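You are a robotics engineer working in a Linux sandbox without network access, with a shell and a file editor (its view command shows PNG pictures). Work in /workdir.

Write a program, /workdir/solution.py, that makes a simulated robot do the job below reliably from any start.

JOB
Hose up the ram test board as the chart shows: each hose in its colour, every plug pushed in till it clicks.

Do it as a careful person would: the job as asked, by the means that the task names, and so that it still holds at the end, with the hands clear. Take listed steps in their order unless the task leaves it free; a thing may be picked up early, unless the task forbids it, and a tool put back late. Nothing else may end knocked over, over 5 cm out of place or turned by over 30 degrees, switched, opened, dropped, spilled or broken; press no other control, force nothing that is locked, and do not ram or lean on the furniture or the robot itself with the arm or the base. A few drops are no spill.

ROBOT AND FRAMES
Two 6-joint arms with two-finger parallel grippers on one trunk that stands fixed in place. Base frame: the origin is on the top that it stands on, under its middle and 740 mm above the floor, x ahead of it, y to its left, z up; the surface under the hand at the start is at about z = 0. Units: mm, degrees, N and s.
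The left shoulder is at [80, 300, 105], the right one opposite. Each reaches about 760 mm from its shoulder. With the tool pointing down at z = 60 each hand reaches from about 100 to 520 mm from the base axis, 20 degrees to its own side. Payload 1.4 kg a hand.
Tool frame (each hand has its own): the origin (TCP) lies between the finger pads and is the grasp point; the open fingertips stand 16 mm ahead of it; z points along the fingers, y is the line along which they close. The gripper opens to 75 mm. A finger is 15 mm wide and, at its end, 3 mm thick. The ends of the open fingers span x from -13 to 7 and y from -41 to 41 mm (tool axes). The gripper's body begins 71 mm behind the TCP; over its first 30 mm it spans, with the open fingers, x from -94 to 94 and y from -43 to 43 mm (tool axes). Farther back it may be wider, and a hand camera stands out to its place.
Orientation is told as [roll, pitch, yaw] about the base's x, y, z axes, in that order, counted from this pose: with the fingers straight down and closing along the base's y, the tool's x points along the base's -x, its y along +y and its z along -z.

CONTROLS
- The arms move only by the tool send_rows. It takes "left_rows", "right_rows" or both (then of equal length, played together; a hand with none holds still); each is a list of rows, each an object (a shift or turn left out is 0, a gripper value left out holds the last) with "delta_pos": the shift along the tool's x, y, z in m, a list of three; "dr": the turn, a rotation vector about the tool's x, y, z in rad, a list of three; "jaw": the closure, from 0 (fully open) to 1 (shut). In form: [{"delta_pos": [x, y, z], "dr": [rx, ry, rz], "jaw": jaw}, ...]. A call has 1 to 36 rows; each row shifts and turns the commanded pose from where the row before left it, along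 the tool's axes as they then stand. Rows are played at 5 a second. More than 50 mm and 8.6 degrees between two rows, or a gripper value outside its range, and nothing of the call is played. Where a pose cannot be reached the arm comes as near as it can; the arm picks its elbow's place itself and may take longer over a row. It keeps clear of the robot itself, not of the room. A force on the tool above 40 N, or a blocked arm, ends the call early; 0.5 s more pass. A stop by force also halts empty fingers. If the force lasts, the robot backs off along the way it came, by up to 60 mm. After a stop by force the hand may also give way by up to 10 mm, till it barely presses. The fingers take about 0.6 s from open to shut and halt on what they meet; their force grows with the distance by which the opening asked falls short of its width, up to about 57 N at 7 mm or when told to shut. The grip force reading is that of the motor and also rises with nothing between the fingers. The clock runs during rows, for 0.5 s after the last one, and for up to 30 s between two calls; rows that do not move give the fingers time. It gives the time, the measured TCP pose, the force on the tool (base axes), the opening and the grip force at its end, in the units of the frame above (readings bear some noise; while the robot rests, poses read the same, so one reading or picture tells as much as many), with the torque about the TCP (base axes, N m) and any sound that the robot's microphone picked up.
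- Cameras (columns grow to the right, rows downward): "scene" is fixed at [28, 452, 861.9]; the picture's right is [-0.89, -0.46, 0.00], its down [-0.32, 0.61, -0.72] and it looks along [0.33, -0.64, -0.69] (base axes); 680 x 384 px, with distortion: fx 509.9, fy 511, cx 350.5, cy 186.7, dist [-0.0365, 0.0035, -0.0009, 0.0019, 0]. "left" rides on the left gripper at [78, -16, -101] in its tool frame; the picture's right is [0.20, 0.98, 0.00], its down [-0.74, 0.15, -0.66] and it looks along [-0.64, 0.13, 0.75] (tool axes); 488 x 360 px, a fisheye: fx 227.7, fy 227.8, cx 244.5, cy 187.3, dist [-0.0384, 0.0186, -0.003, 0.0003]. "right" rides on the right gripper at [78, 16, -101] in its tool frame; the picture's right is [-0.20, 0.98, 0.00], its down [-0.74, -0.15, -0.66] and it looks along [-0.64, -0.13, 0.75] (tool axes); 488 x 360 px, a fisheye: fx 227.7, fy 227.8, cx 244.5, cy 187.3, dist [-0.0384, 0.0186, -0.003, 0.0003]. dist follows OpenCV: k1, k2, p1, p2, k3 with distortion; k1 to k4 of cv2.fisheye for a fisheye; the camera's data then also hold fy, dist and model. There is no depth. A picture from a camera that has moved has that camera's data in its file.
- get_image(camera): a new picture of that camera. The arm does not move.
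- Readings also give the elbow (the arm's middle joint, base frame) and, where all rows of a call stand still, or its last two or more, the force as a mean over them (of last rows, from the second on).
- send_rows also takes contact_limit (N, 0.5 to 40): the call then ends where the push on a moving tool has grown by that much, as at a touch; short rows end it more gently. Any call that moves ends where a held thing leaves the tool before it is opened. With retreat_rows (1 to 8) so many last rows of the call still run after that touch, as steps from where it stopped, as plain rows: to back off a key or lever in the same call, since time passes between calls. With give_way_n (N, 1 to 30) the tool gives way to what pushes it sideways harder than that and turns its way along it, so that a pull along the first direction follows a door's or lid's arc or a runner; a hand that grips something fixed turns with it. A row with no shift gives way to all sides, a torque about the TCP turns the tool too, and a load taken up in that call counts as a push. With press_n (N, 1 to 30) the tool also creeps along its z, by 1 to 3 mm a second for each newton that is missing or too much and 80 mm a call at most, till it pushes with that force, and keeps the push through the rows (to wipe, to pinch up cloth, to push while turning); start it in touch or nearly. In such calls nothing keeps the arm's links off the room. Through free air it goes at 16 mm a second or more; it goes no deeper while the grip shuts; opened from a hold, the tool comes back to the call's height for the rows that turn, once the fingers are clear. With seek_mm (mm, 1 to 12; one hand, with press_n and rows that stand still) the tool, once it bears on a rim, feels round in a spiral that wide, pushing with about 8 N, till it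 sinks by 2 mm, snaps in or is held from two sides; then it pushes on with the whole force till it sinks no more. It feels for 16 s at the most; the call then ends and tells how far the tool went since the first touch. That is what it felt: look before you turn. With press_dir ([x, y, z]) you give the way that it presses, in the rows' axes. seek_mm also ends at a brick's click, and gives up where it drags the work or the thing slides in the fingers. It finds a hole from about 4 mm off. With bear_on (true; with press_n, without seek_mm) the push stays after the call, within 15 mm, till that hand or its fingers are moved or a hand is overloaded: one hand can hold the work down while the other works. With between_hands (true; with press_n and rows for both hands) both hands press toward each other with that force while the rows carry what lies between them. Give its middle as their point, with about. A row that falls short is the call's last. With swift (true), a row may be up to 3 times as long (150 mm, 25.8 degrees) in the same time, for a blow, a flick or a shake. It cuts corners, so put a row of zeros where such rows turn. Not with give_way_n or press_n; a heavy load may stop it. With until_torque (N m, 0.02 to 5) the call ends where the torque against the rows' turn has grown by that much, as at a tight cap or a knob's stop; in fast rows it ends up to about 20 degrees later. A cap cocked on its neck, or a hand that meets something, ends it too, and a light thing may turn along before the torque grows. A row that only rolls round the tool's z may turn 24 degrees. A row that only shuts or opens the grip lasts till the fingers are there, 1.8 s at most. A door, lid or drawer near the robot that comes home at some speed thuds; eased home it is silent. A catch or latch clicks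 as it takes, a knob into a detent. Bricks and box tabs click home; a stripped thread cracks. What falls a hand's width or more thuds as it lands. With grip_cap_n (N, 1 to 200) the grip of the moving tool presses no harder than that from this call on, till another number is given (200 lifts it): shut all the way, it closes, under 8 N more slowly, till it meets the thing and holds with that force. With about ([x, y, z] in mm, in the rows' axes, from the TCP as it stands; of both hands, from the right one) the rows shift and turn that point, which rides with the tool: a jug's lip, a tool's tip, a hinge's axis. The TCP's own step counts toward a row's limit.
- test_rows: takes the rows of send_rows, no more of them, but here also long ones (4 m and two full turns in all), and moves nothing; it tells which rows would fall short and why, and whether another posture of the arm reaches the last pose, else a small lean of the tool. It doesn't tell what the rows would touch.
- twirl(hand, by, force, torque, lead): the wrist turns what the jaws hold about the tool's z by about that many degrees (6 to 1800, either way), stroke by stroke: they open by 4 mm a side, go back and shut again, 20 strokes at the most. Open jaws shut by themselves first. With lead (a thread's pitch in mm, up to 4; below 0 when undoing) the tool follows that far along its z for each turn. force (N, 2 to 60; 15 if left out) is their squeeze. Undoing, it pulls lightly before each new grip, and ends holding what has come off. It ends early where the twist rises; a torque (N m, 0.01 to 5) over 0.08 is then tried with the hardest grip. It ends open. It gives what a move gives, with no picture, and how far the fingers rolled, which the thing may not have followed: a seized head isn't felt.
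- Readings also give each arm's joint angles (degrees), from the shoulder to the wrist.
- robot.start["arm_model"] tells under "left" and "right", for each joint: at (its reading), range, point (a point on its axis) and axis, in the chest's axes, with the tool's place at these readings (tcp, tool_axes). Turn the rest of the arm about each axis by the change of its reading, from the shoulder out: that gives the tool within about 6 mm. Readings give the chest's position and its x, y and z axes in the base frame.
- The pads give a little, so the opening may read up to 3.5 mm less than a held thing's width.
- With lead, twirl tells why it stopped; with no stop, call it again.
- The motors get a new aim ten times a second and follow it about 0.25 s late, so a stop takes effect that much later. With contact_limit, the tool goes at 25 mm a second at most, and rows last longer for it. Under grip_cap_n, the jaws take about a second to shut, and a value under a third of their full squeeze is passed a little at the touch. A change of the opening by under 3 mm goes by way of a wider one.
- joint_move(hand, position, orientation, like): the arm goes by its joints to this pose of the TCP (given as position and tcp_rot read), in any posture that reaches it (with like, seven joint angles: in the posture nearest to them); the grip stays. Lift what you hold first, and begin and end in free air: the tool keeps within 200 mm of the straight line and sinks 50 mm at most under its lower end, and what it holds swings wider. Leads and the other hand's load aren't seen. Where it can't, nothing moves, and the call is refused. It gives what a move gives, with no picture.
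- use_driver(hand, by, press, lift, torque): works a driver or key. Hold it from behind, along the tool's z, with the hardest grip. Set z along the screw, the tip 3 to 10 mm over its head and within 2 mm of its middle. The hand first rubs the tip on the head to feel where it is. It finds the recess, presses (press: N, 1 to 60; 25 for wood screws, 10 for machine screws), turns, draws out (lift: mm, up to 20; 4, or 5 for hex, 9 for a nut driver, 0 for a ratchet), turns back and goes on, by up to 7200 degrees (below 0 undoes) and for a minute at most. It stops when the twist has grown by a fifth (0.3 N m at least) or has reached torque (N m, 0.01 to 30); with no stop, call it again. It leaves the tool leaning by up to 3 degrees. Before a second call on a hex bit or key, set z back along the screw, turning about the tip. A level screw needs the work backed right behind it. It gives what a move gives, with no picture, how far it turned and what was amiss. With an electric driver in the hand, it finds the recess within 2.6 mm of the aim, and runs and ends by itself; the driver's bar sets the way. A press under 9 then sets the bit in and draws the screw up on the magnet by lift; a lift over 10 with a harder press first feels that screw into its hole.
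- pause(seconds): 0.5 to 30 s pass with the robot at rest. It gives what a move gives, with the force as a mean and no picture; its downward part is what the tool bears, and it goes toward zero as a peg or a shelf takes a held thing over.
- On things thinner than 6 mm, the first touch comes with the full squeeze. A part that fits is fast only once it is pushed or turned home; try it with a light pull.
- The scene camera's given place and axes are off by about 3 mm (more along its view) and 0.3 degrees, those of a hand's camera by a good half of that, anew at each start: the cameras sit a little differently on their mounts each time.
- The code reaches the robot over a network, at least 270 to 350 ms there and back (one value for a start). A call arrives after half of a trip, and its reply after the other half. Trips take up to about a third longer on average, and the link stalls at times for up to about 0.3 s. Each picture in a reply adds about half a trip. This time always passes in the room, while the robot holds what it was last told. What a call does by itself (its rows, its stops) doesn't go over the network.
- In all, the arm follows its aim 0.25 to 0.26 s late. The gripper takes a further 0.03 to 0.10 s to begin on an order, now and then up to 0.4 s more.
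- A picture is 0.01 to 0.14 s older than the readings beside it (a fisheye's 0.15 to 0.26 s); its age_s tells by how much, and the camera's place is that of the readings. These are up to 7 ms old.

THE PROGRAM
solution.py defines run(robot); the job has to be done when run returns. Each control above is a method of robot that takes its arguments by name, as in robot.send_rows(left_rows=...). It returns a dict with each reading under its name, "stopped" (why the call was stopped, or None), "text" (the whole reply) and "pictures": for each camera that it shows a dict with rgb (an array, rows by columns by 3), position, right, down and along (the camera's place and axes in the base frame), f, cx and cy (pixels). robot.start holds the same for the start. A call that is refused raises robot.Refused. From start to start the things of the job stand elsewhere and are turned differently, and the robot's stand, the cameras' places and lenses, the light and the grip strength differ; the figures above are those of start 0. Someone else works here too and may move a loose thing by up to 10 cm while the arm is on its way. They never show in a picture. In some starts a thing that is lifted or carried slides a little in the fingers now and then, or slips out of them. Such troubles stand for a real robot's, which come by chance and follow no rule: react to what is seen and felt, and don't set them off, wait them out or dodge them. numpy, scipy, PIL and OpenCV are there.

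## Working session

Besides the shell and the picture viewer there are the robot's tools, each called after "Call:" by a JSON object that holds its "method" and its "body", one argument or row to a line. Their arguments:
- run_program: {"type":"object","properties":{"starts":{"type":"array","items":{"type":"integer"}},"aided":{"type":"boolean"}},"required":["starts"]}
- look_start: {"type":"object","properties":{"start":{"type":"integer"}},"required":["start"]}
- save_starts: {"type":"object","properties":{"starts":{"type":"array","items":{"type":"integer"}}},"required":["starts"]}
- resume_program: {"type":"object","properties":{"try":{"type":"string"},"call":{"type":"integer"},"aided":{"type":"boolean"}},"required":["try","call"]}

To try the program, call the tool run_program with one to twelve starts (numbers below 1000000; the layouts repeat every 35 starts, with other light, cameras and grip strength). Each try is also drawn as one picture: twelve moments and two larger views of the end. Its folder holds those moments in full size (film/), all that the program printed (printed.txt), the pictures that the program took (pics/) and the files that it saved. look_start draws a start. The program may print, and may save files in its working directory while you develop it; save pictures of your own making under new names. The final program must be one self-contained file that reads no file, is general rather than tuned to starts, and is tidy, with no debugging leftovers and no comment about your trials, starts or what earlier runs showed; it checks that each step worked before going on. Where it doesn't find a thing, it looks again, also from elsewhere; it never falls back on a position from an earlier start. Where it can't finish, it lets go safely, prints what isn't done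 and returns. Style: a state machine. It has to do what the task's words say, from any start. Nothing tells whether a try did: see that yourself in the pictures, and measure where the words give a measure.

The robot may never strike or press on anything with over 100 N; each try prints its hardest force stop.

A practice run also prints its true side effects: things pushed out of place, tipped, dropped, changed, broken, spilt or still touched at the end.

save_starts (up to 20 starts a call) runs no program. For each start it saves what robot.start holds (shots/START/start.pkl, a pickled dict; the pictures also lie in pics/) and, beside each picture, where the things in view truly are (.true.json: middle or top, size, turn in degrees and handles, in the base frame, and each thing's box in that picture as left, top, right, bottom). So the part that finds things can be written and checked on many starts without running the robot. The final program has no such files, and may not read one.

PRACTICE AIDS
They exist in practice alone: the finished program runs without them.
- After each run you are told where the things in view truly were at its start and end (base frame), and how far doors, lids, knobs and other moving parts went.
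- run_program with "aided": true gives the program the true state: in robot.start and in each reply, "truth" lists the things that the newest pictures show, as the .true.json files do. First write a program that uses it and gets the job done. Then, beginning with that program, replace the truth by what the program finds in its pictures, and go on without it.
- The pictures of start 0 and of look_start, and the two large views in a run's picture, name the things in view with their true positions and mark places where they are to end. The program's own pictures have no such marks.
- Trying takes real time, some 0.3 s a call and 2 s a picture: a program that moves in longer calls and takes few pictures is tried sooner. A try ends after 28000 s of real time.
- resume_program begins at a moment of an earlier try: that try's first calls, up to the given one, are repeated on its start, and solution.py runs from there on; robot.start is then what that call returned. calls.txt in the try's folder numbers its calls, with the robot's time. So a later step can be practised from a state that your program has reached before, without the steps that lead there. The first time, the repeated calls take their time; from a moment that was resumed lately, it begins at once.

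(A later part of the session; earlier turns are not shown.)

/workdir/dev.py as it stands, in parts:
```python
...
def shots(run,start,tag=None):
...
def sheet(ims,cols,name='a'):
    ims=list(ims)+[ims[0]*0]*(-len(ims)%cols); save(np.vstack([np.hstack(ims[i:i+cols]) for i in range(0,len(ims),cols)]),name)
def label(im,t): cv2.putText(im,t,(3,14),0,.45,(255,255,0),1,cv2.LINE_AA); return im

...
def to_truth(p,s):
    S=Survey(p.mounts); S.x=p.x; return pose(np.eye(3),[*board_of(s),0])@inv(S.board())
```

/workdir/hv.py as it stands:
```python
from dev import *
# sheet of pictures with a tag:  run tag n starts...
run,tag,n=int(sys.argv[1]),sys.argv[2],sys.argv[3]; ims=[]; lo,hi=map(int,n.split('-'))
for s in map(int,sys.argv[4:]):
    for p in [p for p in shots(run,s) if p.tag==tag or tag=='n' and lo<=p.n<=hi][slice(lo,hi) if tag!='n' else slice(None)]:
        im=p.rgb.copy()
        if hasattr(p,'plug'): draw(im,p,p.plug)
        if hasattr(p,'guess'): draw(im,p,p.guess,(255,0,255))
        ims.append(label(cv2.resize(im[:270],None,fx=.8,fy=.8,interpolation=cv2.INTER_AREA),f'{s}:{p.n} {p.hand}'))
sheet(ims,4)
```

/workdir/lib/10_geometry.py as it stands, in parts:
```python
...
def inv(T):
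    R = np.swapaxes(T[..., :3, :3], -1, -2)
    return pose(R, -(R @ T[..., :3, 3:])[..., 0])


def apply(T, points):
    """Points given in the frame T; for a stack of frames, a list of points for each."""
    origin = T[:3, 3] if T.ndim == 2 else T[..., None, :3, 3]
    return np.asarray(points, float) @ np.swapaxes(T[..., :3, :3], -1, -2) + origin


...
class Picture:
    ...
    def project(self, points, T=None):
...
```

View /workdir/view/a.png

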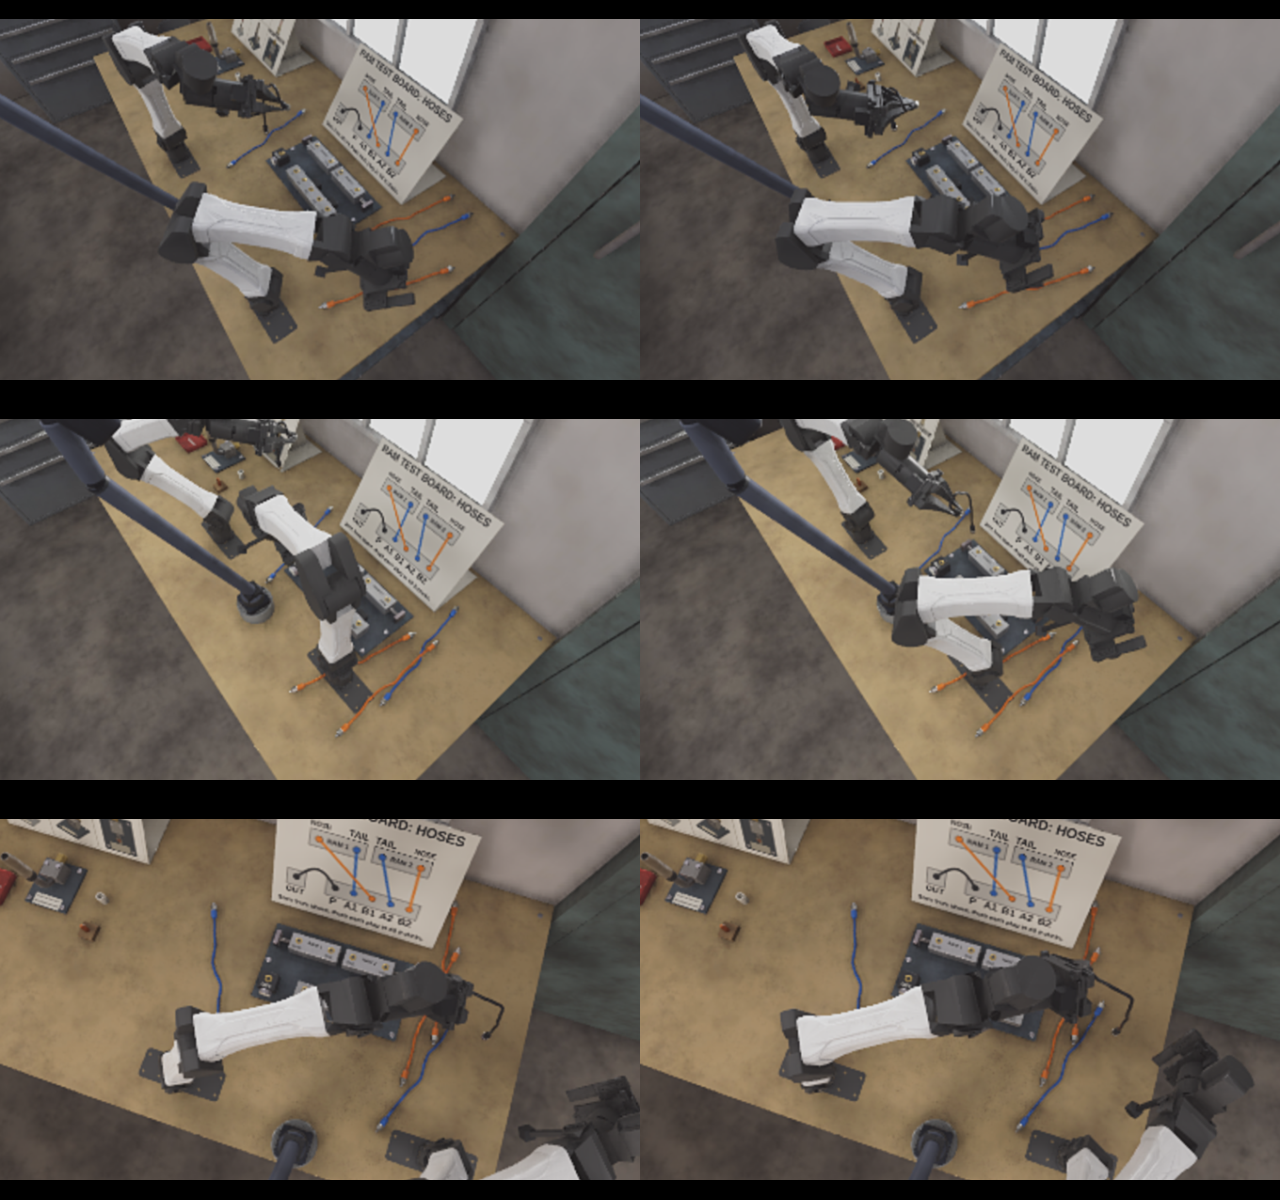

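```bash
cd /workdir; cat > q11.py <<'E'
from dev import *
from q10 import tool_of
ims=[]
for s in map(int,sys.argv[1:]):
    for p in shots(12,s,'hand_over')[:6]:
        im=p.rgb.copy()
        for t in p.truth:
            if t['name']=='black hose plug' and t['centre'][2]>20:
                c=apply(inv(to_truth(p,s)),t['centre']); cv2.circle(im,tuple(p.project(c).astype(int)),14,(0,255,0),1)
        ims.append(label(im,f'{s}:{p.n}'))
sheet(ims,3)
E
python3 q11.py 4 7
```

```text
(no output)
```

View /workdir/view/a.png

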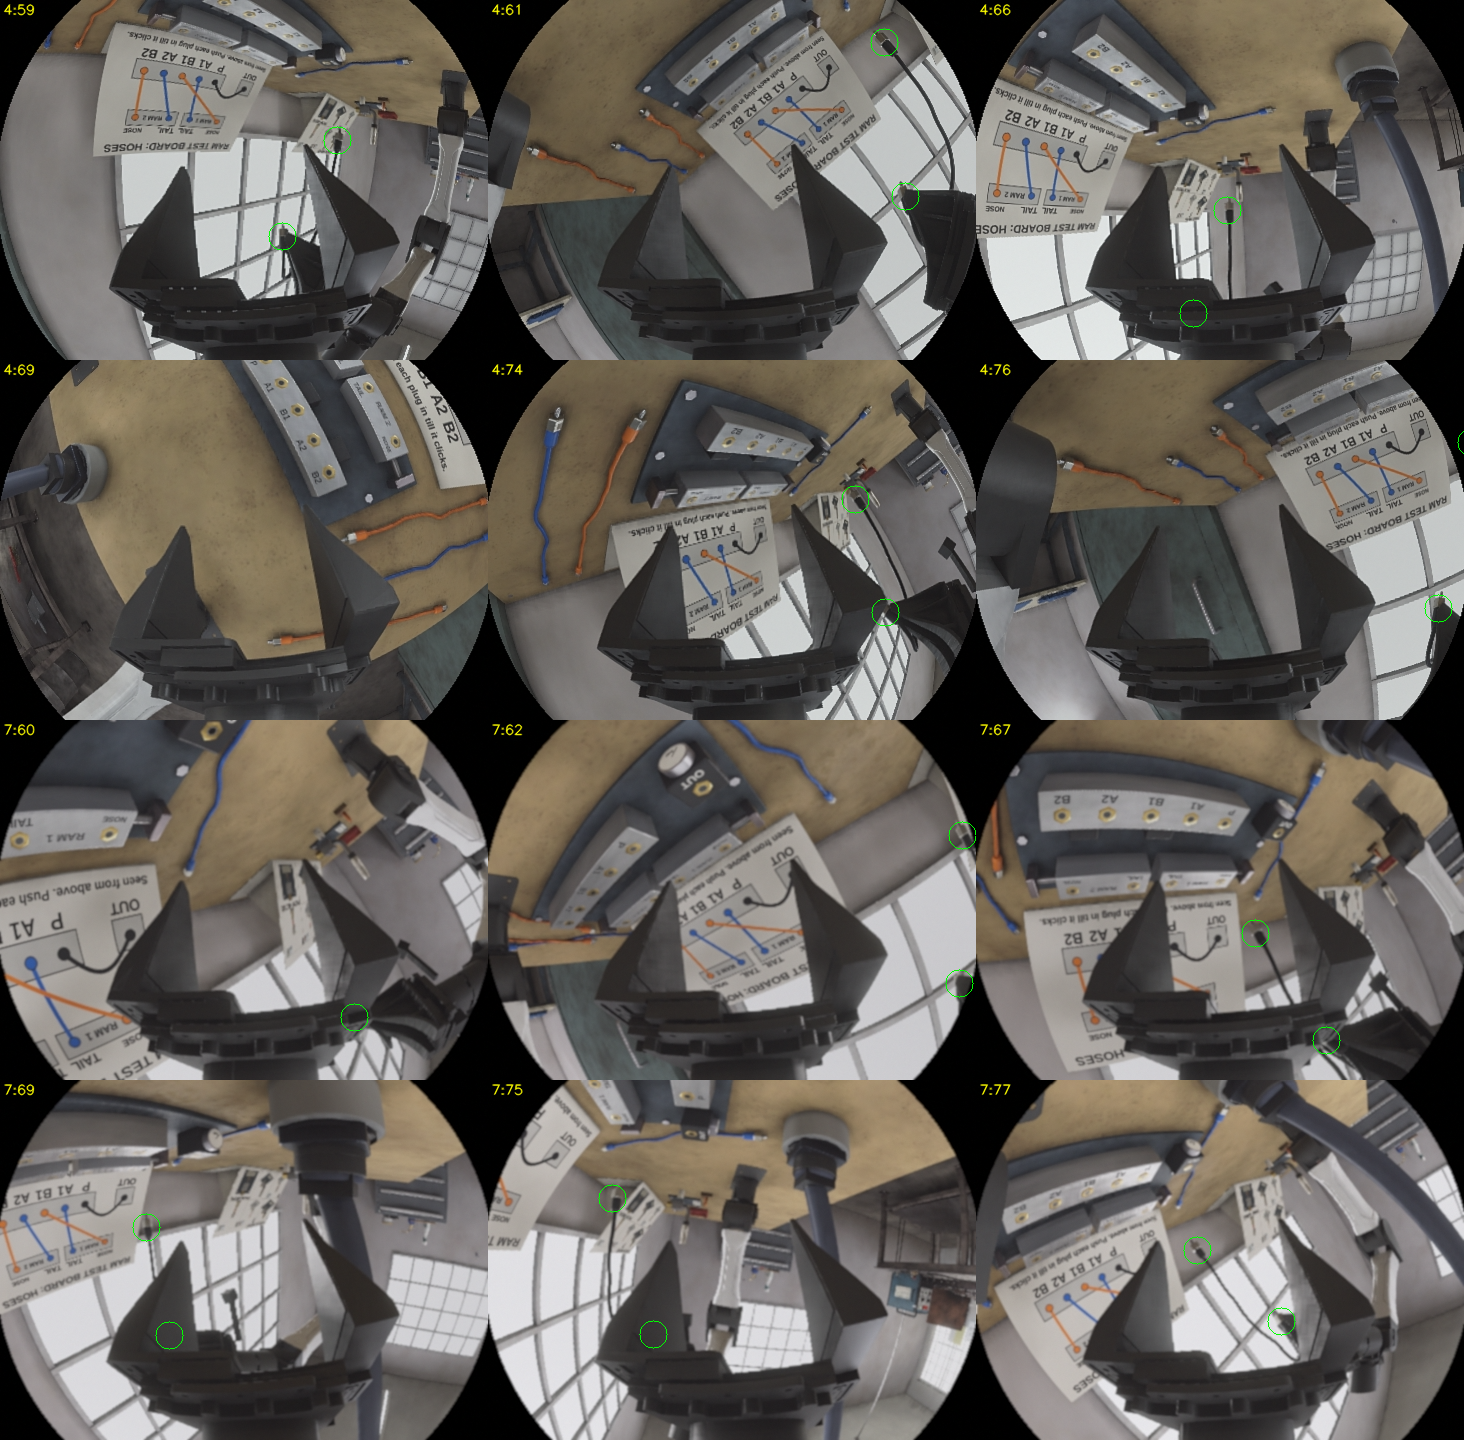

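```bash
cd /workdir; sed -n 50,58p runs/012_start4/calls.txt | cut -c1-400; cat runs/012_start0/log.txt | cut -c1-220
```

```text
50 171.8 s send_rows
51 173.5 s send_rows
52 176.0 s send_rows
53 181.8 s send_rows
54 192.0 s send_rows
55 197.9 s send_rows
56 202.4 s send_rows
57 213.2 s pause
58 218.9 s send_rows
[0 0] STATE find_board ('black', 'OUT', 'P') [] 
[18 60]   SETBACK find_board the board is not in sight line [1045] []
[18 60] STATE find_board ('black', 'OUT', 'P') [] 
[24 80] STATE calibrate ('black', 'OUT', 'P') [] 
[41 136] STATE calibrate ('black', 'OUT', 'P') [] 
[60 197] STATE pick ('black', 'OUT', 'P') [] 
[61 203]   inspect right [178.2 -62.7   7.5] hd 9
[65 213]   found [176.5 -63.7   5.1] off [-1.7 -1.  -2.4] hd 8 tilt 92 scores [0.79, 0.93] truth black [-0.5 -4.3  1.9] tilt 92 yaw -84.0
[67 221]   exact [ 0.6 -0.3  0.8] 0.9 [0.78, 0.91, 0.94]
[71 234]   take right op 15.1 hd 9 slant 64 at [-8.7  0.  13.5] crowd 2.49
[73 244] STATE hand_over ('black', 'OUT', 'P') ['right'] 
[75 261]   inspect left [281.6 121.9  59. ] hd 0
[79 274]   SETBACK hand_over the black plug is not where it was expected line [1281, 1476, 1184] ['inspect', 'inspect']
[79 274] STATE hand_over ('black', 'OUT', 'P') ['right'] 
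[82 295]   inspect left [156.7 121.6  92.7] hd 0
[86 308]   found [186.4 154.  105.5] off [29.6 32.4 12.7] hd -120 tilt 6 scores [0.66, 0.66] truth black [ 3.6 -4.  -2.5] tilt 3 yaw 12.0
[86 308]   NO CHOICE hand_over 12 [0.56, 1.05, 1.07] left [ 19. -46. 144.  54.  46. -56.] tcp [185. 162. 111.] slack 31; crowd 1.07
[86 308]   SETBACK hand_over the hanging plug cannot be reached line [1287] []
[86 308] STATE hand_over ('black', 'OUT', 'P') ['right'] 
[89 331]   inspect left [223.3 131.6  81.7] hd 0
[93 344]   found [275.8 146.1  93.1] off [52.6 14.5 11.4] hd -125 tilt 6 scores [0.61, 0.76] truth black [ 3.2 -3.1 -1.1] tilt 4 yaw -20.0
[95 350]   exact [-0.9  1.2  0.3] 0.5 [0.59, 0.69, 0.88]
[98 361]   take left op 13.3 hd 15 slant 56 at [-4.   0.   7.7] crowd 0.33
[98 361]   twist 8 holder at [265.4   4.1 284.6] rise 51 hd 108
[98 361] STATE plug_first ('black', 'OUT', 'P') ['left', 'right'] 
[105 392]   press right P SNAP hd 70 crowd 0.00 from [-0.1  0.1  7.6] to [ 3.4 -0.8 -7.6] turned [ 0.3 -5.5 -0.7] op 15.1
[107 396] STATE plug_second ('black', 'OUT', 'P') ['left'] P
[113 432]   press left OUT no hd -33 crowd 0.00 from [-0.5  1.4  7.9] to [-0.1 -0.6 -5.9] turned [-0.3 -7.1 -2.9] op 13.0
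[118 462]   press left OUT SNAP hd -37 crowd 0.00 from [-0.1 -0.8 -4.7] to [-0.5  0.5 -9.9] turned [ 0.9 -6.6 -2.2] op 13.0
[133 508] STATE pick ('orange', 'B1', 'NOSE1') [] 
[133 508]   inspect right [ 117.3 -584.1    7.5] hd -11
[137 520]   found [ 117.3 -582.4   11.8] off [-0.   1.7  4.3] hd -13 tilt 92 scores [0.85, 0.88] truth orang [-8.3 -1.6 -3.8] tilt 91 yaw -103.0
[139 528]   exact [0.7 0.3 0.5] 3.0 [0.82, 0.88, 0.84]
[144 544]   take right op 13.5 hd -12 slant 56 at [-6.8  0.   8.9] crowd 0.95
[146 554] STATE hand_over ('orange', 'B1', 'NOSE1') ['right'] 
[150 595]   inspect left [189.6 100.4  68.9] hd 0
[154 608]   SETBACK hand_over the orange plug is not where it was expected line [1281, 1476, 1184] ['inspect', 'inspect']
[154 608] STATE hand_over ('orange', 'B1', 'NOSE1') ['right'] 
[157 634]   inspect left [159.9 100.7  62.2] hd 0
[161 651]   SETBACK hand_over the orange plug is not where it was expected line [1281, 1476, 1184] ['inspect', 'inspect']
[161 651] STATE hand_over ('orange', 'B1', 'NOSE1') ['right'] 
[163 664]    call send_rows  {'left hand out of reach, approached as far as the arm can': "row 7 (row 7: the arm can't take that pose from this posture; short by 30.0 mm and 7.0 degrees)"}
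[163 664]   SETBACK hand_over a move was cut short line [1276, 924, 915, 800] ['rest', 'travel', 'play']
[163 664] STATE hand_over ('orange', 'B1', 'NOSE1') ['right'] 
[164 667]    call send_rows  {'left hand out of reach, approached as far as the arm can': "row 3 (row 3: the arm can't take that pose from this posture; short by 7.0 mm and 2.0 degrees)"}
[164 667]   SETBACK hand_over a move was cut short line [1276, 924, 915, 800] ['rest', 'travel', 'play']
[164 667] STATE hand_over ('orange', 'B1', 'NOSE1') ['right'] 
[167 689]   inspect left [253.7  73.9  86.8] hd 0
[171 699]   SETBACK hand_over the orange plug is not where it was expected line [1281, 1476, 1184] ['inspect', 'inspect']
[171 699] STATE finish ('orange', 'B1', 'NOSE1') ['right'] 
[173 706]    call send_rows  {'heard': 'thud'}
[175 717] END left 4 real 1759 cpu 91
```

```bash
cd /workdir; cat exp/e2.py | cut -c1-260; cat runs/008_start143/log.txt runs/008_start3/log.txt runs/008_start73/log.txt 2>/dev/null | cut -c1-200 | head -70; cat runs/012_start16/log.txt | cut -c1-200
```

```text
def run(robot):
    robot = Spy(robot); rig = Rig(robot); L, R = rig.arms['left'], rig.arms['right']; S = rig.survey
    park = {'left': pose(facing(0, 30), [300, 330, 170]), 'right': pose(facing(0, 30), [300, -380, 170])}
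    R.jump(park['right']); L.jump(park['left'])
    S.x[:2] = rough_board(rig.look('scene'))
    specs = [(0, 0, 10, 230), (30, -40, 25, 220), (0, 50, 15, 200), (0, 0, 40, 230), (0, 30, 40, 330)]
    calibrate(rig, 'left', specs); L.jump(park['left']); calibrate(rig, 'right', specs); R.jump(park['right'])
    def rep(tag, A): log(tag, rig.state['t'], 'tool', A.tool()[:3, 3], 'dq', A.joints() - A.aim, 'F', np.array(A.reading('force')), A.reading('opening'))
    if START < 35:
        L.jump(pose(facing(0, 0), [330, 130, 110])); R.jump(view_pose('right', np.array([340, 130, 190.]), 90, 62, 260)); rig.look('right'); L.jaws(14); rig.look('right')
        R.jump(park['right']); L.jump(pose(facing(-90, 0), [330, 130, 110])); R.jump(view_pose('right', np.array([330, 130, 190.]), 90, 62, 280)); rig.look('right'); L.jaws(75); rig.look('right')
        R.jump(park['right'])
    robot.truth = robot.start['truth']
    t = plugs(robot, 'black'); c = np.array(t[0]['centre']); yaw = t[0]['yaw'] + 90
    c = c + rz(yaw) @ [55, 0, 0]; c[2] = 0
    G = pose(facing(yaw, 0), c + UP * 16)
    L.jump(shifted(G, UP * 70)); L.move(shifted(G, UP * 15), opening=26, shake=1); rep('pre', L)
    L.move(shifted(G, -UP * 2), step=5, shake=.4); rep('down', L)
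    L.jaws(0); rep('shut', L); rig.look('left')
    L.glide(shifted(G, UP * 70), pose(facing(-45, 50), [175, 90, 290])); rep('lift', L)
    def watch(colour, n):
        rig.look('scene'); out = []
        for i in range(n):
            r = robot.pause(seconds=.55); out.append((r['t'], min(plugs(robot, colour), key=lambda t: t['centre'][2])))
        log([(t, p['centre'], p['tilt']) for t, p in out]); return np.mean([p['centre'] for t, p in out[-4:]], 0)
    def take(A, yaw, n):
        c = watch('black', n)
        Rt = facing(yaw, 55); G = pose(Rt, c + UP * 9 - Rt @ [-3, 0, 5]); H = inv(G) @ pose(facing(yaw, 0), c - UP * 21)
        A.jump(G @ pose(np.eye(3), [0, 0, -90])); rig.look(A.hand); rig.look('left' if A is R else 'right')
        A.move(G, opening=40, shake=1); rep('at', A); rig.look(A.hand); rig.look('left' if A is R else 'right')
        A.jaws(0); rep('took', A); rig.look(A.hand); log(brief(plugs(robot, 'black')))
        return H
    H = {'right': take(R, 45, 10)}
    L.jaws(50); L.glide(L.goal() @ pose(np.eye(3), [0, 0, -40]), pose(facing(-20, 50), [260, 260, 260]))
    R.glide(pose(facing(45, 55), [200, -80, 330]))
    H['left'] = take(L, -45, 8)
    def at(h, port, yaw, d, tilt=-2): return pose(facing(yaw, tilt), S.port(port) + d) @ inv(H[h])
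    def insert(A, port, yaw):
        h = A.hand
        A.move(at(h, port, yaw, UP * 30), shake=1); rig.look(h); rig.look('left' if A is R else 'right'); log('hover', brief(plugs(robot, 'black')), S.port(port))
        A.move(at(h, port, yaw, UP * 6), step=10, shake=.5); rep('hover6', A)
        T0 = A.tool(); down = (T0[:3, :3].T @ -UP).tolist()
        rig.state = robot.send_rows(**{h + '_rows': [{}] * 3}, press_n=15, press_dir=down, seek_mm=6); A.aim = A.joints(); rep('seek', A)
        log('turned', rotvec(T0[:3, :3].T @ A.tool()[:3, :3])); rig.look(h); log(brief(plugs(robot, 'black')))
        if START < 35:
            q0 = A.aim; D = []
            for j in range(6):
                for sgn in (1, -1):
                    A.play([q0 + sgn * np.eye(6)[j] * [1.5, 2, 2, 5, 5, 5][j]] * 3)
                    tau = geo_jac(h, A.joints()).T @ np.r_[A.reading('force'), A.reading('moment')]; D.append(np.r_[A.aim - A.joints(), tau])
            D = np.array(D); np.save('K' + h + '.npy', D); A.play([q0] * 2)
        A.jaws(25); A.move(A.goal() @ pose(np.eye(3), [0, 0, -50])); A.move(shifted(A.goal(), [-20, -70 * SIDE[h], 80])); rig.look(h)
    both(rig, {'left': L.line([at('left', 'OUT', -40, [-30, 20, 90])]), 'right': R.line([at('right', 'P', 40, [-10, 0, 120])])})
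    insert(R, 'P', 40); insert(L, 'OUT', -40)
    rig.look('scene'); log(brief(plugs(robot, 'black')))
cal left 0 10 [385.   33.   -0.7] [-0.1 -1.  -0.6  1.2  2.3 -0.1] [ 0.  0.  0. -0.  0. -0.]
cal left 1 10 [383.   35.   -0.6] [-0.  -1.7  0.4  0.8  2.3 -0.1] [ 0.   0.  -0.   0.1 -0.3  0.1]
cal left 2 9 [381.7  34.   -0.3] [ 0.2 -1.2 -0.1  1.   2.4  0.4] [-0.1  0.1 -0.1  0.5  0.3 -0.3]
cal left 3 7 [380.4  33.4  -0.1] [ 0.3 -1.3  0.1  0.9  2.4  0.8] [ 0.  -0.1  0.1  0.7  0.  -0.1]
unreach 4
[([292.0, 260.0, 7.0], -84.0, 92), ([621.0, 296.0, 7.0], -84.0, 90)]
pre 19.2 tool [293.5 261.   42.7] dq [-0.1  0.1 -0.1  0.3  0.1 -0.1] F [-3.8, 0.4, -0.4] 30.0
down 22.7 tool [293.3 260.4  18.4] dq [-0.  -0.3  0.2  0.1  0.1  0.1] F [0.2, 0.2, 0.1] 30.0
shut 24.4 tool [293.  260.7  18.7] dq [-0.  -0.3  0.2  0.2  0.2  0.1] F [-0.6, 0.0, 0.2] 15.3
[([292.0, 257.0, 7.0], -82.0, 91)]
tip in tool [14.1  0.  22. ] [84.7  0.  53.1]
hover40 34.5 tool [310.3 177.  102.9] dq [ 0.1  0.2  0.   0.2 -0.2 -0.1] F [1.0, -0.2, -0.6] 15.3
ports 2 [ 0.  -0.1  0.  -0.4 -0.1 -0.1] [([327.0, 173.0, 96.0], -60.0, 6), ([505.0, 257.0, 19.0], -72.0, 28)] tip [324.1 177.2  80.5] [325.3 177.4  43. ]
hover6 38.8 tool [310.4 177.8  70.1] dq [ 0.3  0.2 -0.1  0.3  0.5  0.1] F [-0.3, 2.1, 1.0] 15.3
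ports 0 [([327.0, 175.0, 64.0], -59.0, 7), ([521.0, 268.0, 17.0], -69.0, 36)] tip [324.4 178.8  48.5]
   call 22 send_rows 47.6 stopped in row 3 (left hand): it sank and bears again, or is held from two sides; the commanded pose is now the measured one {'the left tool went since the first touch': [-2.
seek 47.6 tool [308.1 177.4  65.4] dq [  5.6   3.7   5.2 -12.1  11.2   4.4] F [0.6, 2.5, 5.7] 15.3
t: 47.6
left_position: [311.2, 168.8, 68.8]
left_tcp_rot: [-12.8, -72.0, 15.8]
left_force: [0.6, 2.5, 5.7]
left_mean force: [-4.38, 2.66, 8.51]
left_moment: [-0.27, 1.97, 0.07]
left_opening: 15.3
left_gripper_force: 56.0
left_joint angles: [51.7, -27.5, 0.0, 166.0, -20.3, 140.5, 26.6]
left_elbow: [-2.7, 380.8, 337.5]
right_position: [302.7, -380.9, 170.5]
right_tcp_rot: [-0.3, -29.8, -0.1]
right_force: [0.2, 0.8, 0.1]
right_mean force: [0.87, -0.13, 0.55]
right_moment: [-0.02, 0.02, 0.02]
right_opening: 75.0
right_gripper_force: 0.0
right_joint angles: [-22.0, -19.6, 0.0, 112.3, 59.3, 79.6, -19.2]
right_elbow: [-5.2, -275.3, 356.4]
left joints allow a turn about the tool's z of: [150.0, -50.
[([326.0, 176.0, 60.0], -54.0, 13)] tip [324.8 177.9  45.4]
   call 24 send_rows 49.8 stopped in row 3 (left hand): the force on the tool passed its limit at 50 N (the readings are from after the stop); the commanded pose is now the measured one {'stops so far
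press 49.8 tool [308.4 178.3  65.4] dq [  5.4   3.7   5.  -11.6  11.2   4.5] F [-2.3, 1.0, 4.1] 15.3
t: 49.8
left_position: [311.4, 169.7, 68.7]
left_tcp_rot: [-12.3, -71.9, 15.5]
left_force: [-2.3, 1.0, 4.1]
left_mean force: [-13.99, 5.97, 19.34]
left_moment: [0.05, 0.14, 0.0]
left_opening: 15.3
lef
[([326.0, 176.0, 60.0], -54.0, 13)] tip [325.  178.9  45.3]
   call 26 send_rows 52.1 stopped in row 4 (left hand): the force on the tool changed by as much as was asked; the commanded pose now lies on the row's line, as far along as the tool got {'stops so fa
pull 52.1 tool [308.4 177.7  65.9] dq [0. 0. 0. 0. 0. 0.] F [-0.9, 0.0, 0.4] 15.3
tip [325.  178.3  45.8]
   call 27 send_rows 53.8 None {'stops so far': '1, the hardest at 50 N'}
open 53.8 tool [307.5 178.2  65.1] dq [ 0.2  0.   0.   0.4  0.2 -0.1] F [0.3, 0.2, 0.3] 35.1
   call 28 send_rows 55.5 None {'stops so far': '1, the hardest at 50 N'}
   call 30 send_rows 58.2 None {'stops so far': '1, the hardest at 50 N'}
[([331.0, 178.0, 61.0], -52.0, 9), ([552.0, 289.0, 15.0], -71.0, 48)]
cal left 0 10 [385.2  31.3  -0.8] [ 0.2 -0.8 -0.6  0.8  2.3 -0.1] [ 0.  0.  0. -0.  0. -0.]
cal left 1 9 [382.6  33.   -0.7] [ 0.3 -1.3  0.3  0.6  2.5  0.1] [-0.   0.   0.   0.  -0.3  0.3]
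cal left 2 10 [381.5  32.6  -0.5] [ 0.4 -1.1 -0.   0.8  2.4  0.4] [-0.1  0.1 -0.   0.4  0.4 -0.3]
cal left 3 8 [379.8  32.6  -0.4] [ 0.5 -1.3  0.3  0.8  2.4  0.6] [ 0.  -0.   0.1  0.7 -0.   0.2]
unreach 4
[([292.0, 260.0, 7.0], -84.0, 92), ([621.0, 296.0, 7.0], -84.0, 90)]
pre 18.2 tool [293.3 259.7  41.7] dq [ 0.1 -0.2  0.3 -0.2 -0.1 -0.1] F [-2.2, -0.2, -0.7] 30.2
down 21.6 tool [293.3 260.7  18.4] dq [-0.  -0.4  0.2  0.1  0.1 -0.1] F [-0.3, 0.2, 0.0] 30.2
shut 23.3 tool [293.1 260.3  18. ] dq [ 0.1 -0.3  0.2  0.1  0.1 -0.1] F [0.0, 0.4, 0.3] 15.2
[([292.0, 257.0, 7.0], -83.0, 92), ([621.0, 296.0, 7.0], -84.0, 91)]
tip in tool [14.5  0.  21.3] [84.7  0.  53.1]
hover40 32.7 tool [312.6 177.4 103.2] dq [ 0.   0.   0.3  0.4 -0.3  0.2] F [-0.2, 1.4, -0.6] 15.2
ports 4 [ 0.  -0.1  0.  -0.3  0.1 -0.1] [([329.0, 175.0, 96.0], -61.0, 3), ([523.0, 247.0, 19.0], -82.0, 28)] tip [322.5 176.9  79.3] [325.  176.6  43. ]
[0 0] STATE find_board ('black', 'OUT', 'P') [] 
[4 20] STATE calibrate ('black', 'OUT', 'P') [] 
[21 69] STATE calibrate ('black', 'OUT', 'P') [] 
[46 153] STATE pick ('black', 'OUT', 'P') [] 
[47 161]   inspect left [214.2 243.    7.5] hd -28
[51 170]   found [205.7 236.5   4.9] off [-8.5 -6.5 -2.6] hd -27 tilt 95 scores [0.86, 0.85] truth black [-3.7 10.5  2.1] tilt 90 yaw -115.0
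[53 180]   exact [ 5.9 -0.7  6.4] 15.3 [0.42, 0.9, 0.88]
[57 193]   take left op 14.8 hd -26 slant 62 at [-5.5  0.   8.9] crowd 1.03
[59 202] STATE hand_over ('black', 'OUT', 'P') ['left'] 
[61 222]   inspect right [ 176.4 -119.1   76.4] hd 0
[65 236]   SETBACK hand_over the black plug is not where it was expected line [1281, 1476, 1184] ['inspect', 'inspect']
[65 236] STATE hand_over ('black', 'OUT', 'P') ['left'] 
[66 241]    call send_rows stopped in row 1 (left hand): the held thing left the tool; the commanded pose is now the  {}
[66 241]   SETBACK hand_over the plug has slipped from the left hand line [1276, 924, 915, 798, 777] ['rest', 'travel', 'play', 'check_grips']
[85 305]   SETBACK search no black plug is to be seen within reach line [1158] []
[103 383]   SETBACK search no black plug is to be seen within reach line [1158] []
[117 435] STATE pick ('black', 'OUT', 'P') [] 
[117 435]   inspect right [268.7 182.3   7.5] hd -172
[121 448]   SETBACK pick the black plug is not where it was expected line [1213, 1476, 1184] ['inspect', 'inspect']
[121 448] STATE finish ('black', 'OUT', 'P') [] 
[122 454] END left 5 real 999 cpu 102
```

```bash
cd /workdir; grep -l -i "wig" exp/* runs/*/solution.py | head; grep -h -i -E "^seek|turned|wig|snap" runs/009_start*/log.txt runs/008_start*/log.txt runs/007*/log.txt| cut -c1-220 | head -40; python3 hv.py 12 search 8-20 16
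```

```text
seek 47.6 tool [308.1 177.4  65.4] dq [  5.6   3.7   5.2 -12.1  11.2   4.4] F [0.6, 2.5, 5.7] 15.3
   call 22 send_rows 43.2 stopped in row 3 (left hand): it sank and bears again, or is held from two sides; the commanded pose is now the measured one {'the left tool went since the first touch': [-1.7, 0.0, -6.8], 'hear
seek 43.2 tool [312.8 178.1  63.1] dq [ 2.6 -0.4  5.9 -9.2  4.8  0.6] F [-1.5, -0.3, -0.1] 15.1
   call 22 send_rows 43.6 stopped in row 3 (left hand): it sank and bears again, or is held from two sides; the commanded pose is now the measured one {'the left tool went since the first touch': [-2.4, -0.4, -7.3], 'hea
seek 43.6 tool [312.6 179.9  62.7] dq [  3.9   0.3   6.4 -10.4   6.4   1.7] F [-1.1, 0.5, 2.3] 15.1
```

View /workdir/view/a.png

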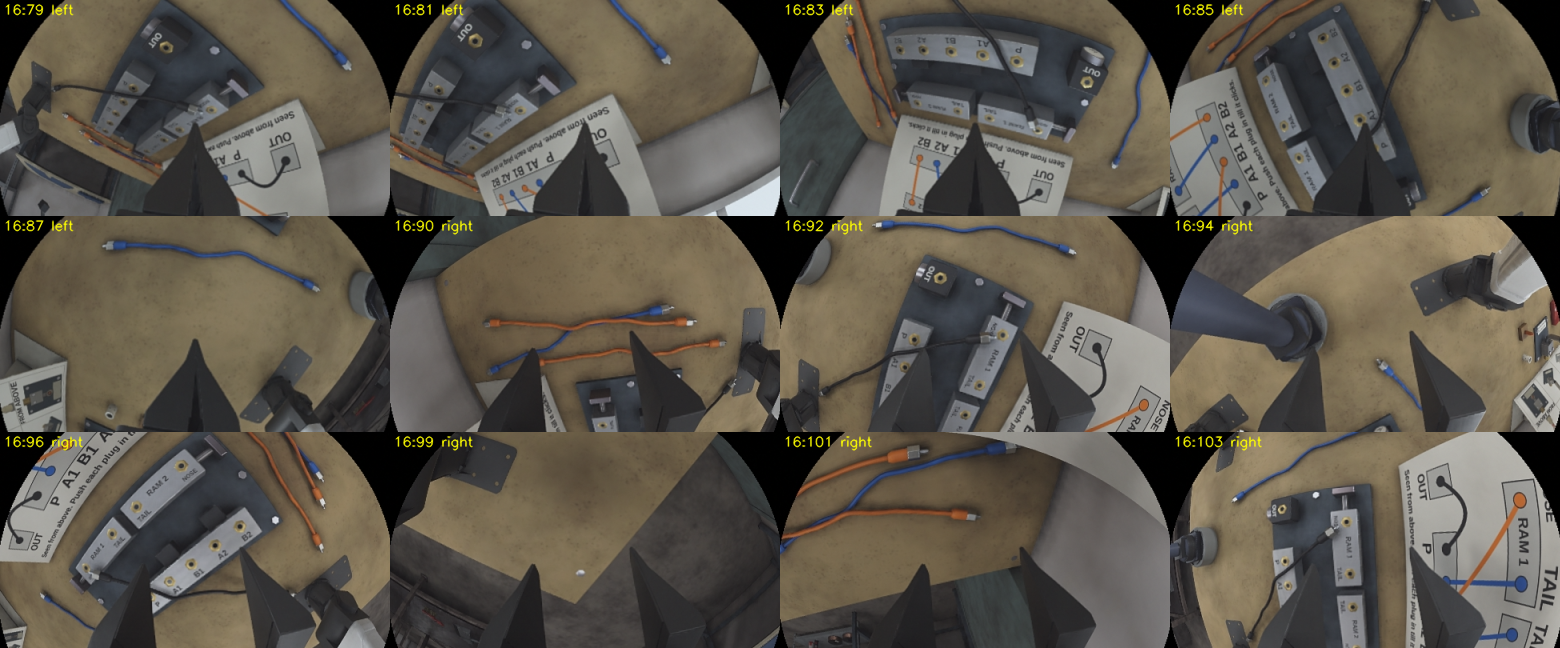

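```bash
cd /workdir; grep -n "press_n" runs/*/solution.py | grep -v seek_mm | awk -F: '!s[$3]++' | cut -c1-330; grep -h -B1 -A3 "snap" runs/00[5-9]*/log.txt runs/00[5-9]*/printed.txt 2>/dev/null | cut -c1-330 | head -50
```

```text
runs/007_start108/solution.py:536:    rig.state = robot.send_rows(left_rows=[{}] * 10, press_n=28, press_dir=down); rep('press'); log(rig.state['text'][:200])
ports 0 [([331.0, 175.0, 64.0], -61.0, 2), ([525.0, 248.0, 19.0], -82.0, 26)] tip [324.3 178.   48. ]
   call 22 send_rows 43.2 stopped in row 3 (left hand): it sank and bears again, or is held from two sides; the commanded pose is now the measured one {'the left tool went since the first touch': [-1.7, 0.0, -6.8], 'heard': 'snap', 'stopped in row 3 (left hand)': 'it sank and bears again, or is held from two sides; the commanded
seek 43.2 tool [312.8 178.1  63.1] dq [ 2.6 -0.4  5.9 -9.2  4.8  0.6] F [-1.5, -0.3, -0.1] 15.1
t: 43.2
left_position: [317.0, 170.3, 66.9]
--
ports 0 [([331.0, 176.0, 65.0], -62.0, 4), ([541.0, 274.0, 17.0], -70.0, 39)] tip [324.9 180.   48.9]
   call 22 send_rows 43.6 stopped in row 3 (left hand): it sank and bears again, or is held from two sides; the commanded pose is now the measured one {'the left tool went since the first touch': [-2.4, -0.4, -7.3], 'heard': 'snap', 'stopped in row 3 (left hand)': 'it sank and bears again, or is held from two sides; the commande
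seek 43.6 tool [312.6 179.9  62.7] dq [  3.9   0.3   6.4 -10.4   6.4   1.7] F [-1.1, 0.5, 2.3] 15.1
t: 43.6
left_position: [316.5, 170.2, 66.9]
```

```bash
cd /workdir; for f in runs/008_start143 runs/009_start3 runs/009_start46; do echo == $f; grep -n "press" $f/solution.py | cut -c1-250; cat $f/log.txt $f/printed.txt 2>/dev/null | grep -v "^cal\|^left_\|^right_\|^ *$" | cut -c1-260 | tail -22; done; grep -h "" runs/007_start108/log.txt | grep -A14 "call 24" | cut -c1-400
```

```text
== runs/008_start143
466:np.set_printoptions(precision=1, suppress=True, linewidth=200)
534:    rig.state = robot.send_rows(left_rows=[{}] * 3, press_n=15, press_dir=down, seek_mm=6); rep('seek'); log(rig.state['text'][:700])
536:    rig.state = robot.send_rows(left_rows=[{}] * 10, press_n=28, press_dir=down); rep('press'); log(rig.state['text'][:200])
hover40 34.5 tool [310.3 177.  102.9] dq [ 0.1  0.2  0.   0.2 -0.2 -0.1] F [1.0, -0.2, -0.6] 15.3
ports 2 [ 0.  -0.1  0.  -0.4 -0.1 -0.1] [([327.0, 173.0, 96.0], -60.0, 6), ([505.0, 257.0, 19.0], -72.0, 28)] tip [324.1 177.2  80.5] [325.3 177.4  43. ]
hover6 38.8 tool [310.4 177.8  70.1] dq [ 0.3  0.2 -0.1  0.3  0.5  0.1] F [-0.3, 2.1, 1.0] 15.3
ports 0 [([327.0, 175.0, 64.0], -59.0, 7), ([521.0, 268.0, 17.0], -69.0, 36)] tip [324.4 178.8  48.5]
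   call 22 send_rows 47.6 stopped in row 3 (left hand): it sank and bears again, or is held from two sides; the commanded pose is now the measured one {'the left tool went since the first touch': [-2.5, -0.1, -2.8], 'stopped in row 3 (left hand)': 'it sank and
seek 47.6 tool [308.1 177.4  65.4] dq [  5.6   3.7   5.2 -12.1  11.2   4.4] F [0.6, 2.5, 5.7] 15.3
t: 47.6
left joints allow a turn about the tool's z of: [150.0, -50.
[([326.0, 176.0, 60.0], -54.0, 13)] tip [324.8 177.9  45.4]
   call 24 send_rows 49.8 stopped in row 3 (left hand): the force on the tool passed its limit at 50 N (the readings are from after the stop); the commanded pose is now the measured one {'stops so far': '1, the hardest at 50 N', 'stopped in row 3 (left hand)':
press 49.8 tool [308.4 178.3  65.4] dq [  5.4   3.7   5.  -11.6  11.2   4.5] F [-2.3, 1.0, 4.1] 15.3
t: 49.8
lef
[([326.0, 176.0, 60.0], -54.0, 13)] tip [325.  178.9  45.3]
   call 26 send_rows 52.1 stopped in row 4 (left hand): the force on the tool changed by as much as was asked; the commanded pose now lies on the row's line, as far along as the tool got {'stops so far': '1, the hardest at 50 N', 'stopped in row 4 (left hand)'
pull 52.1 tool [308.4 177.7  65.9] dq [0. 0. 0. 0. 0. 0.] F [-0.9, 0.0, 0.4] 15.3
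tip [325.  178.3  45.8]
   call 27 send_rows 53.8 None {'stops so far': '1, the hardest at 50 N'}
open 53.8 tool [307.5 178.2  65.1] dq [ 0.2  0.   0.   0.4  0.2 -0.1] F [0.3, 0.2, 0.3] 35.1
   call 28 send_rows 55.5 None {'stops so far': '1, the hardest at 50 N'}
   call 30 send_rows 58.2 None {'stops so far': '1, the hardest at 50 N'}
[([331.0, 178.0, 61.0], -52.0, 9), ([552.0, 289.0, 15.0], -71.0, 48)]
== runs/009_start3
479:np.set_printoptions(precision=1, suppress=True, linewidth=200)
574:        rig.state = robot.send_rows(**{h + '_rows': [{}] * 3}, press_n=15, press_dir=down, seek_mm=6); A.aim = A.joints(); rep('seek', A)
  File "<frozen runpy>", line 88, in _run_code
  File "solution.py", line 564, in run
    H = {'right': take(R, 45, 10)}
                  ~~~~^^^^^^^^^^^
  File "solution.py", line 560, in take
    A.jump(G @ pose(np.eye(3), [0, 0, -90])); rig.look(A.hand); rig.look('left' if A is R else 'right')
    ~~~~~~^^^^^^^^^^^^^^^^^^^^^^^^^^^^^^^^^^
  File "solution.py", line 451, in jump
    self.rig.state = self.rig.robot.joint_move(hand=self.hand, position=T[:3, 3].tolist(),
                     ~~~~~~~~~~~~~~~~~~~~~~~~~^^^^^^^^^^^^^^^^^^^^^^^^^^^^^^^^^^^^^^^^^^^^
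                                               orientation=angles.tolist(), like=np.insert(q, 2, 0).tolist())
                                               ^^^^^^^^^^^^^^^^^^^^^^^^^^^^^^^^^^^^^^^^^^^^^^^^^^^^^^^^^^^^^^
  File "solution.py", line 489, in call
    r = getattr(s.robot, name)(**kw); s.n += 1
           ~~~~~~~~~~~~^^
Refused: it found no way there; nothing moved
== runs/009_start46
479:np.set_printoptions(precision=1, suppress=True, linewidth=200)
574:        rig.state = robot.send_rows(**{h + '_rows': [{}] * 3}, press_n=15, press_dir=down, seek_mm=6); A.aim = A.joints(); rep('seek', A)
lift 46.2 tool [174.1  90.8 284.4] dq [-0.1  0.4  0.4  0.6 -0.3  0.2] F [-0.8 -0.7  0.3] 4.6
[(48.2, [248.0, -29.0, 78.0], 9), (49.6, [284.0, 8.0, 77.0], 10), (51.1, [254.0, -12.0, 71.0], 6), (52.6, [238.0, -30.0, 72.0], 9), (54.0, [266.0, -2.0, 70.0], 7), (55.5, [268.0, 1.0, 70.0], 7), (57.0, [241.0, -24.0, 70.0], 8), (58.5, [256.0, -10.0, 68.0], 7),
at 68.3 tool [249.3 -15.5  80.3] dq [-0.  -0.1 -0.2 -0.1 -0.1 -0.2] F [-0.3 -1.   0.9] 40.0
took 71.3 tool [248.7 -15.4  80. ] dq [ 0.1 -0.1 -0.2  0.  -0.1 -0.2] F [-0.2 -0.8  0.8] 0.0
[([150.0, 105.0, 238.0], -151.0, 38), ([259.0, -8.0, 69.0], -120.0, 7)]
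[(83.2, [61.0, 188.0, 8.0], 90), (84.7, [61.0, 188.0, 8.0], 90), (86.2, [61.0, 188.0, 8.0], 90), (87.6, [61.0, 188.0, 8.0], 90), (89.0, [61.0, 188.0, 8.0], 90), (90.5, [61.0, 188.0, 8.0], 90), (92.0, [61.0, 188.0, 8.0], 90), (93.5, [61.0, 188.0, 8.0], 90)]
Traceback (most recent call last):
  File "solution.py", line 567, in run
    H['left'] = take(L, -45, 8)
                ~~~~^^^^^^^^^^^
  File "solution.py", line 560, in take
    A.jump(G @ pose(np.eye(3), [0, 0, -90])); rig.look(A.hand); rig.look('left' if A is R else 'right')
    ~~~~~~^^^^^^^^^^^^^^^^^^^^^^^^^^^^^^^^^^
  File "solution.py", line 448, in jump
    q = self.joints_for(T)
  File "solution.py", line 382, in joints_for
    raise OutOfReach
<run_path>.OutOfReach
```

```bash
cd /workdir; for f in runs/010_start3 runs/011_start3; do echo == $f; grep -n "press" $f/solution.py | cut -c1-250; cat $f/log.txt $f/printed.txt 2>/dev/null | grep -v "^cal\|^left_\|^right_\|^ *$" | cut -c1-300 | tail -22; done; cat exp/e4.py | cut -c1-250; cat mock.py | head -70
```

```text
== runs/010_start3
776:np.set_printoptions(precision=1, suppress=True, linewidth=200)
[4 22] look right find 0 [ 300. -120.    0.]  lag [-0.1  0.   0.2 -0.4 -0.1  0.5]
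[7 36] look left find 0 [ 300. -120.    0.]  lag [-0.1 -0.5  0.5 -0.1 -0.2 -0.4]
[10 45] look right find 0 [ 300. -120.    0.]  lag [-0.  -0.1  0.5 -0.5 -0.1 -0.2]
[13 58] look left find 0 [ 300. -120.    0.]  lag [-0.1 -0.7  0.5 -0.5 -0.1 -0.2]
[16 71] look right find 0 [ 300. -120.    0.]  lag [-0.3 -0.3  0.2 -0.1  0.2  0.3]
[19 84] look left find 0 [ 300. -120.    0.]  lag [ 0.1 -0.4  0.5 -0.6  0.5 -0.2]
[22 96] look right find 0 [ 300. -120.    0.]  lag [-0.3 -0.8  1.2 -0.8 -0.2  0. ]
[25 108] look left find 0 [ 300. -120.    0.]  lag [-0.4 -0.3  0.2 -0.1 -0.3 -0.3]
[28 118] look right find 0 [ 300. -120.    0.]  lag [-0.1  0.1  0.  -0.1 -0.1  0.1]
[31 130] look left find 0 [ 300. -120.    0.]  lag [-0.4 -1.   1.  -0.2  0.2 -0.3]
[34 144] look right find 0 [ 300. -120.    0.]  lag [-0.1 -0.5  0.4 -0.2  0.1  0.4]
[37 157] look left find 0 [ 300. -120.    0.]  lag [-0.2 -0.2  0.3 -0.3 -0.4  0.2]
[37 157] Traceback (most recent call last):
  File "solution.py", line 829, in run
    TAG[0] = 'find'; first = job.find_board()
                             ~~~~~~~~~~~~~~^^
  File "solution.py", line 740, in find_board
    raise Setback('the board is not in sight')
<run_path>.Setback: the board is not in sight
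[37 157] done 217.48067378997803 12.247397018
== runs/011_start3
776:np.set_printoptions(precision=1, suppress=True, linewidth=200)
 left hand would fall short: row 25, 26, 27, 28, 29, 30, 31, 32, 33, 34, 35, 36 (row 25: the arm would meet the robot's body; short by 5.0 mm and 1.0 degrees; no clear posture reaches the last pose from here)
 left hand would fall short: row 25, 26, 27, 28, 29, 30, 31, 32, 33, 34, 35, 36 (row 25: the arm would meet the robot's body; short by 6.0 mm and 1.0 degrees; no clear posture reaches the last pose from here; it does with the tool turned by [-22.0, -20.0, 3.0] degrees about the base axes)
 every row is in reach

def run(robot):
    rig = Rig(robot); L, R = rig.arms['left'], rig.arms['right']; out = []
    rig.survey.x[3:] = 0; rig.survey.x[:2] = 385, 30; rig.room.board_found(); L.doubt = R.doubt = 5
    def probe(arm, tools, tag, n):
        qs = inverse(arm.hand, tools); qs = qs[slack(qs) > 5][:n]
        for q in qs:
            mid = (arm.goal() + q) / 2
            path = np.vstack([np.linspace(arm.goal(), mid, 9)[1:], np.linspace(mid, q, 29)[1:]])
            rows, _ = arm.rows(path)
            try: r = robot.test_rows(**{arm.hand + '_rows': rows})
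            except robot.Refused as e: log('refused', str(e)[:100]); continue
            out.append(dict(tag=tag, hand=arm.hand, path=path, other=rig.arms[OTHER[arm.hand]].joints(), text=r['text'], op=arm.reading('opening')))
        pickle.dump(out, open('probe.pkl', 'wb'))
    def rnd(lo, hi, n=6000): return pose(facing(spread(-180, 180, n), spread(-40, 80, n), spread(-40, 40, n)), spread(lo, hi, n))
    rig.rest('right'); rig.travel({'left': inverse('left', pose(facing(-30, 40), [270, 200, 200]))})
    probe(L, rnd([-60, -60, 20], [120, 120, 300]), 'trunk', 130)
    probe(L, rnd([-50, 200, 10], [200, 420, 120]), 'base', 130)
    probe(L, rnd([-350, 300, 20], [0, 650, 300]), 'back', 60)
    rig.travel({'left': inverse('left', pose(facing(-30, 50), [260, 260, 200]))})
    rig.travel({'right': inverse('right', pose(facing(65, 58), [380, 30, 150]))}); R.jaws(15); L.jaws(15)
    n = 6000; probe(L, pose(facing(spread(-90, 10, n), spread(40, 70, n), spread(-20, 20, n)), spread([230, -90, 90], [400, 60, 300], n)), 'arm', 150)
    for o in out[:3]: log(o['text'][:600])
"""Kinematic mock: no pictures, the survey learns the true board at once."""
import sys,os,pickle,json,glob,runpy,numpy as np
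st=int(sys.argv[1]); os.makedirs(f'/tmp/mock_start{st}',exist_ok=True); os.chdir(f'/tmp/mock_start{st}')
if os.path.exists('log.txt'): os.remove('log.txt')
G={}; exec(compile(open("/workdir/solution.py").read(),"/workdir/solution.py","exec"),G); globals().update({k:v for k,v in G.items() if not k.startswith('__')})
BOARDS={**{k:(230,-120) for k in(7,34)},28:(228,-166),29:(242,-22),8:(284,-169),26:(284,-169),0:(385,-270),30:(385,-270),6:(385,-215),33:(385,-215),18:(340,-226),**{k:(383,-70) for k in(4,21,24,32)},31:(380,-120),**{k:(338,-122) for k in(16,17,25)},1:(336,-166)}
B=BOARDS.get(st%35,(385,30))
class Mock:
    class Refused(Exception): pass
    def __init__(s):
        s.start=pickle.load(open(f'/workdir/shots/{st%35}/start.pkl','rb')); s.t=0
        s.start['truth']=list({(t['name'],tuple(t['centre'])):t for f in glob.glob(f'/workdir/shots/{st%35}/pics/*.true.json') for t in json.load(open(f))['things']}.values())
        s.T={h:forward(h,np.delete(s.start[h+'_joint angles'],2)) for h in SIDE}; s.o={h:75 for h in SIDE}
        s.M={h:inv(s.T[h])@Picture(s.start['pictures'][h]).T for h in SIDE}
    def rep(s):
        r=dict(s.start,t=round(s.t,1),stopped=None,text='',pictures={})
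        for h in SIDE: r[h+'_joint angles']=np.insert(inverse(h,s.T[h]),2,0).tolist(); r[h+'_opening']=s.o[h]; r[h+'_position']=s.T[h][:3,3].tolist()
        return r
    def send_rows(s,**kw):
        for h in SIDE:
            rows=kw.get(h+'_rows',[]); assert len(rows)<=36
            for r in rows:
                d=np.array(r.get('delta_pos',[0,0,0]))*1000; a=np.degrees(r.get('dr',[0,0,0])); assert norm(d)<50 and norm(a)<8.6,(d,a)
                s.T[h]=nudged(s.T[h],np.r_[a,d])
                if slack(inverse(h,s.T[h]))<-2: log('LIMIT',h,inverse(h,s.T[h]))
                if 'jaw' in r: assert 0<=r['jaw']<=1; s.o[h]=max(75*(1-r['jaw']),14.9)
            n=len(rows) or locals().get('n',0)
        s.t+=.8+.2*n; r=s.rep()
        if 'seek_mm' in kw: r['heard']='snap'
        return r
    def pause(s,seconds): s.t+=seconds; return s.rep()
    def get_image(s,camera):
        p=dict(s.start['pictures'][camera]); s.t+=.4
        if camera in SIDE:
            T=s.T[camera]@s.M[camera]; p.update(position=T[:3,3],right=T[:3,0],down=T[:3,1],along=T[:3,2],rgb=p['rgb']*0+100)
        return dict(stopped=None,pictures={camera:p},truth=s.start['truth'])
def learn(self,hand,q,picture,free,reach):
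    picture.T=self.camera(hand,q); uv=picture.project(PORT_POINTS[free]+[*B,0]); n=int(((uv[:,1]>5)&(uv[:,1]<150)&(abs(uv[:,0]-244)<190)).sum())
    if n<(7 if reach>100 else 3): return 0
    self.x[:2]=B; return n
Survey.wobble=0; Survey.learn=learn
if os.path.exists('/workdir/mock_extra.py'): exec(open('/workdir/mock_extra.py').read())
m=Mock(); run(m); print('mock ok',st,round(m.t))
```

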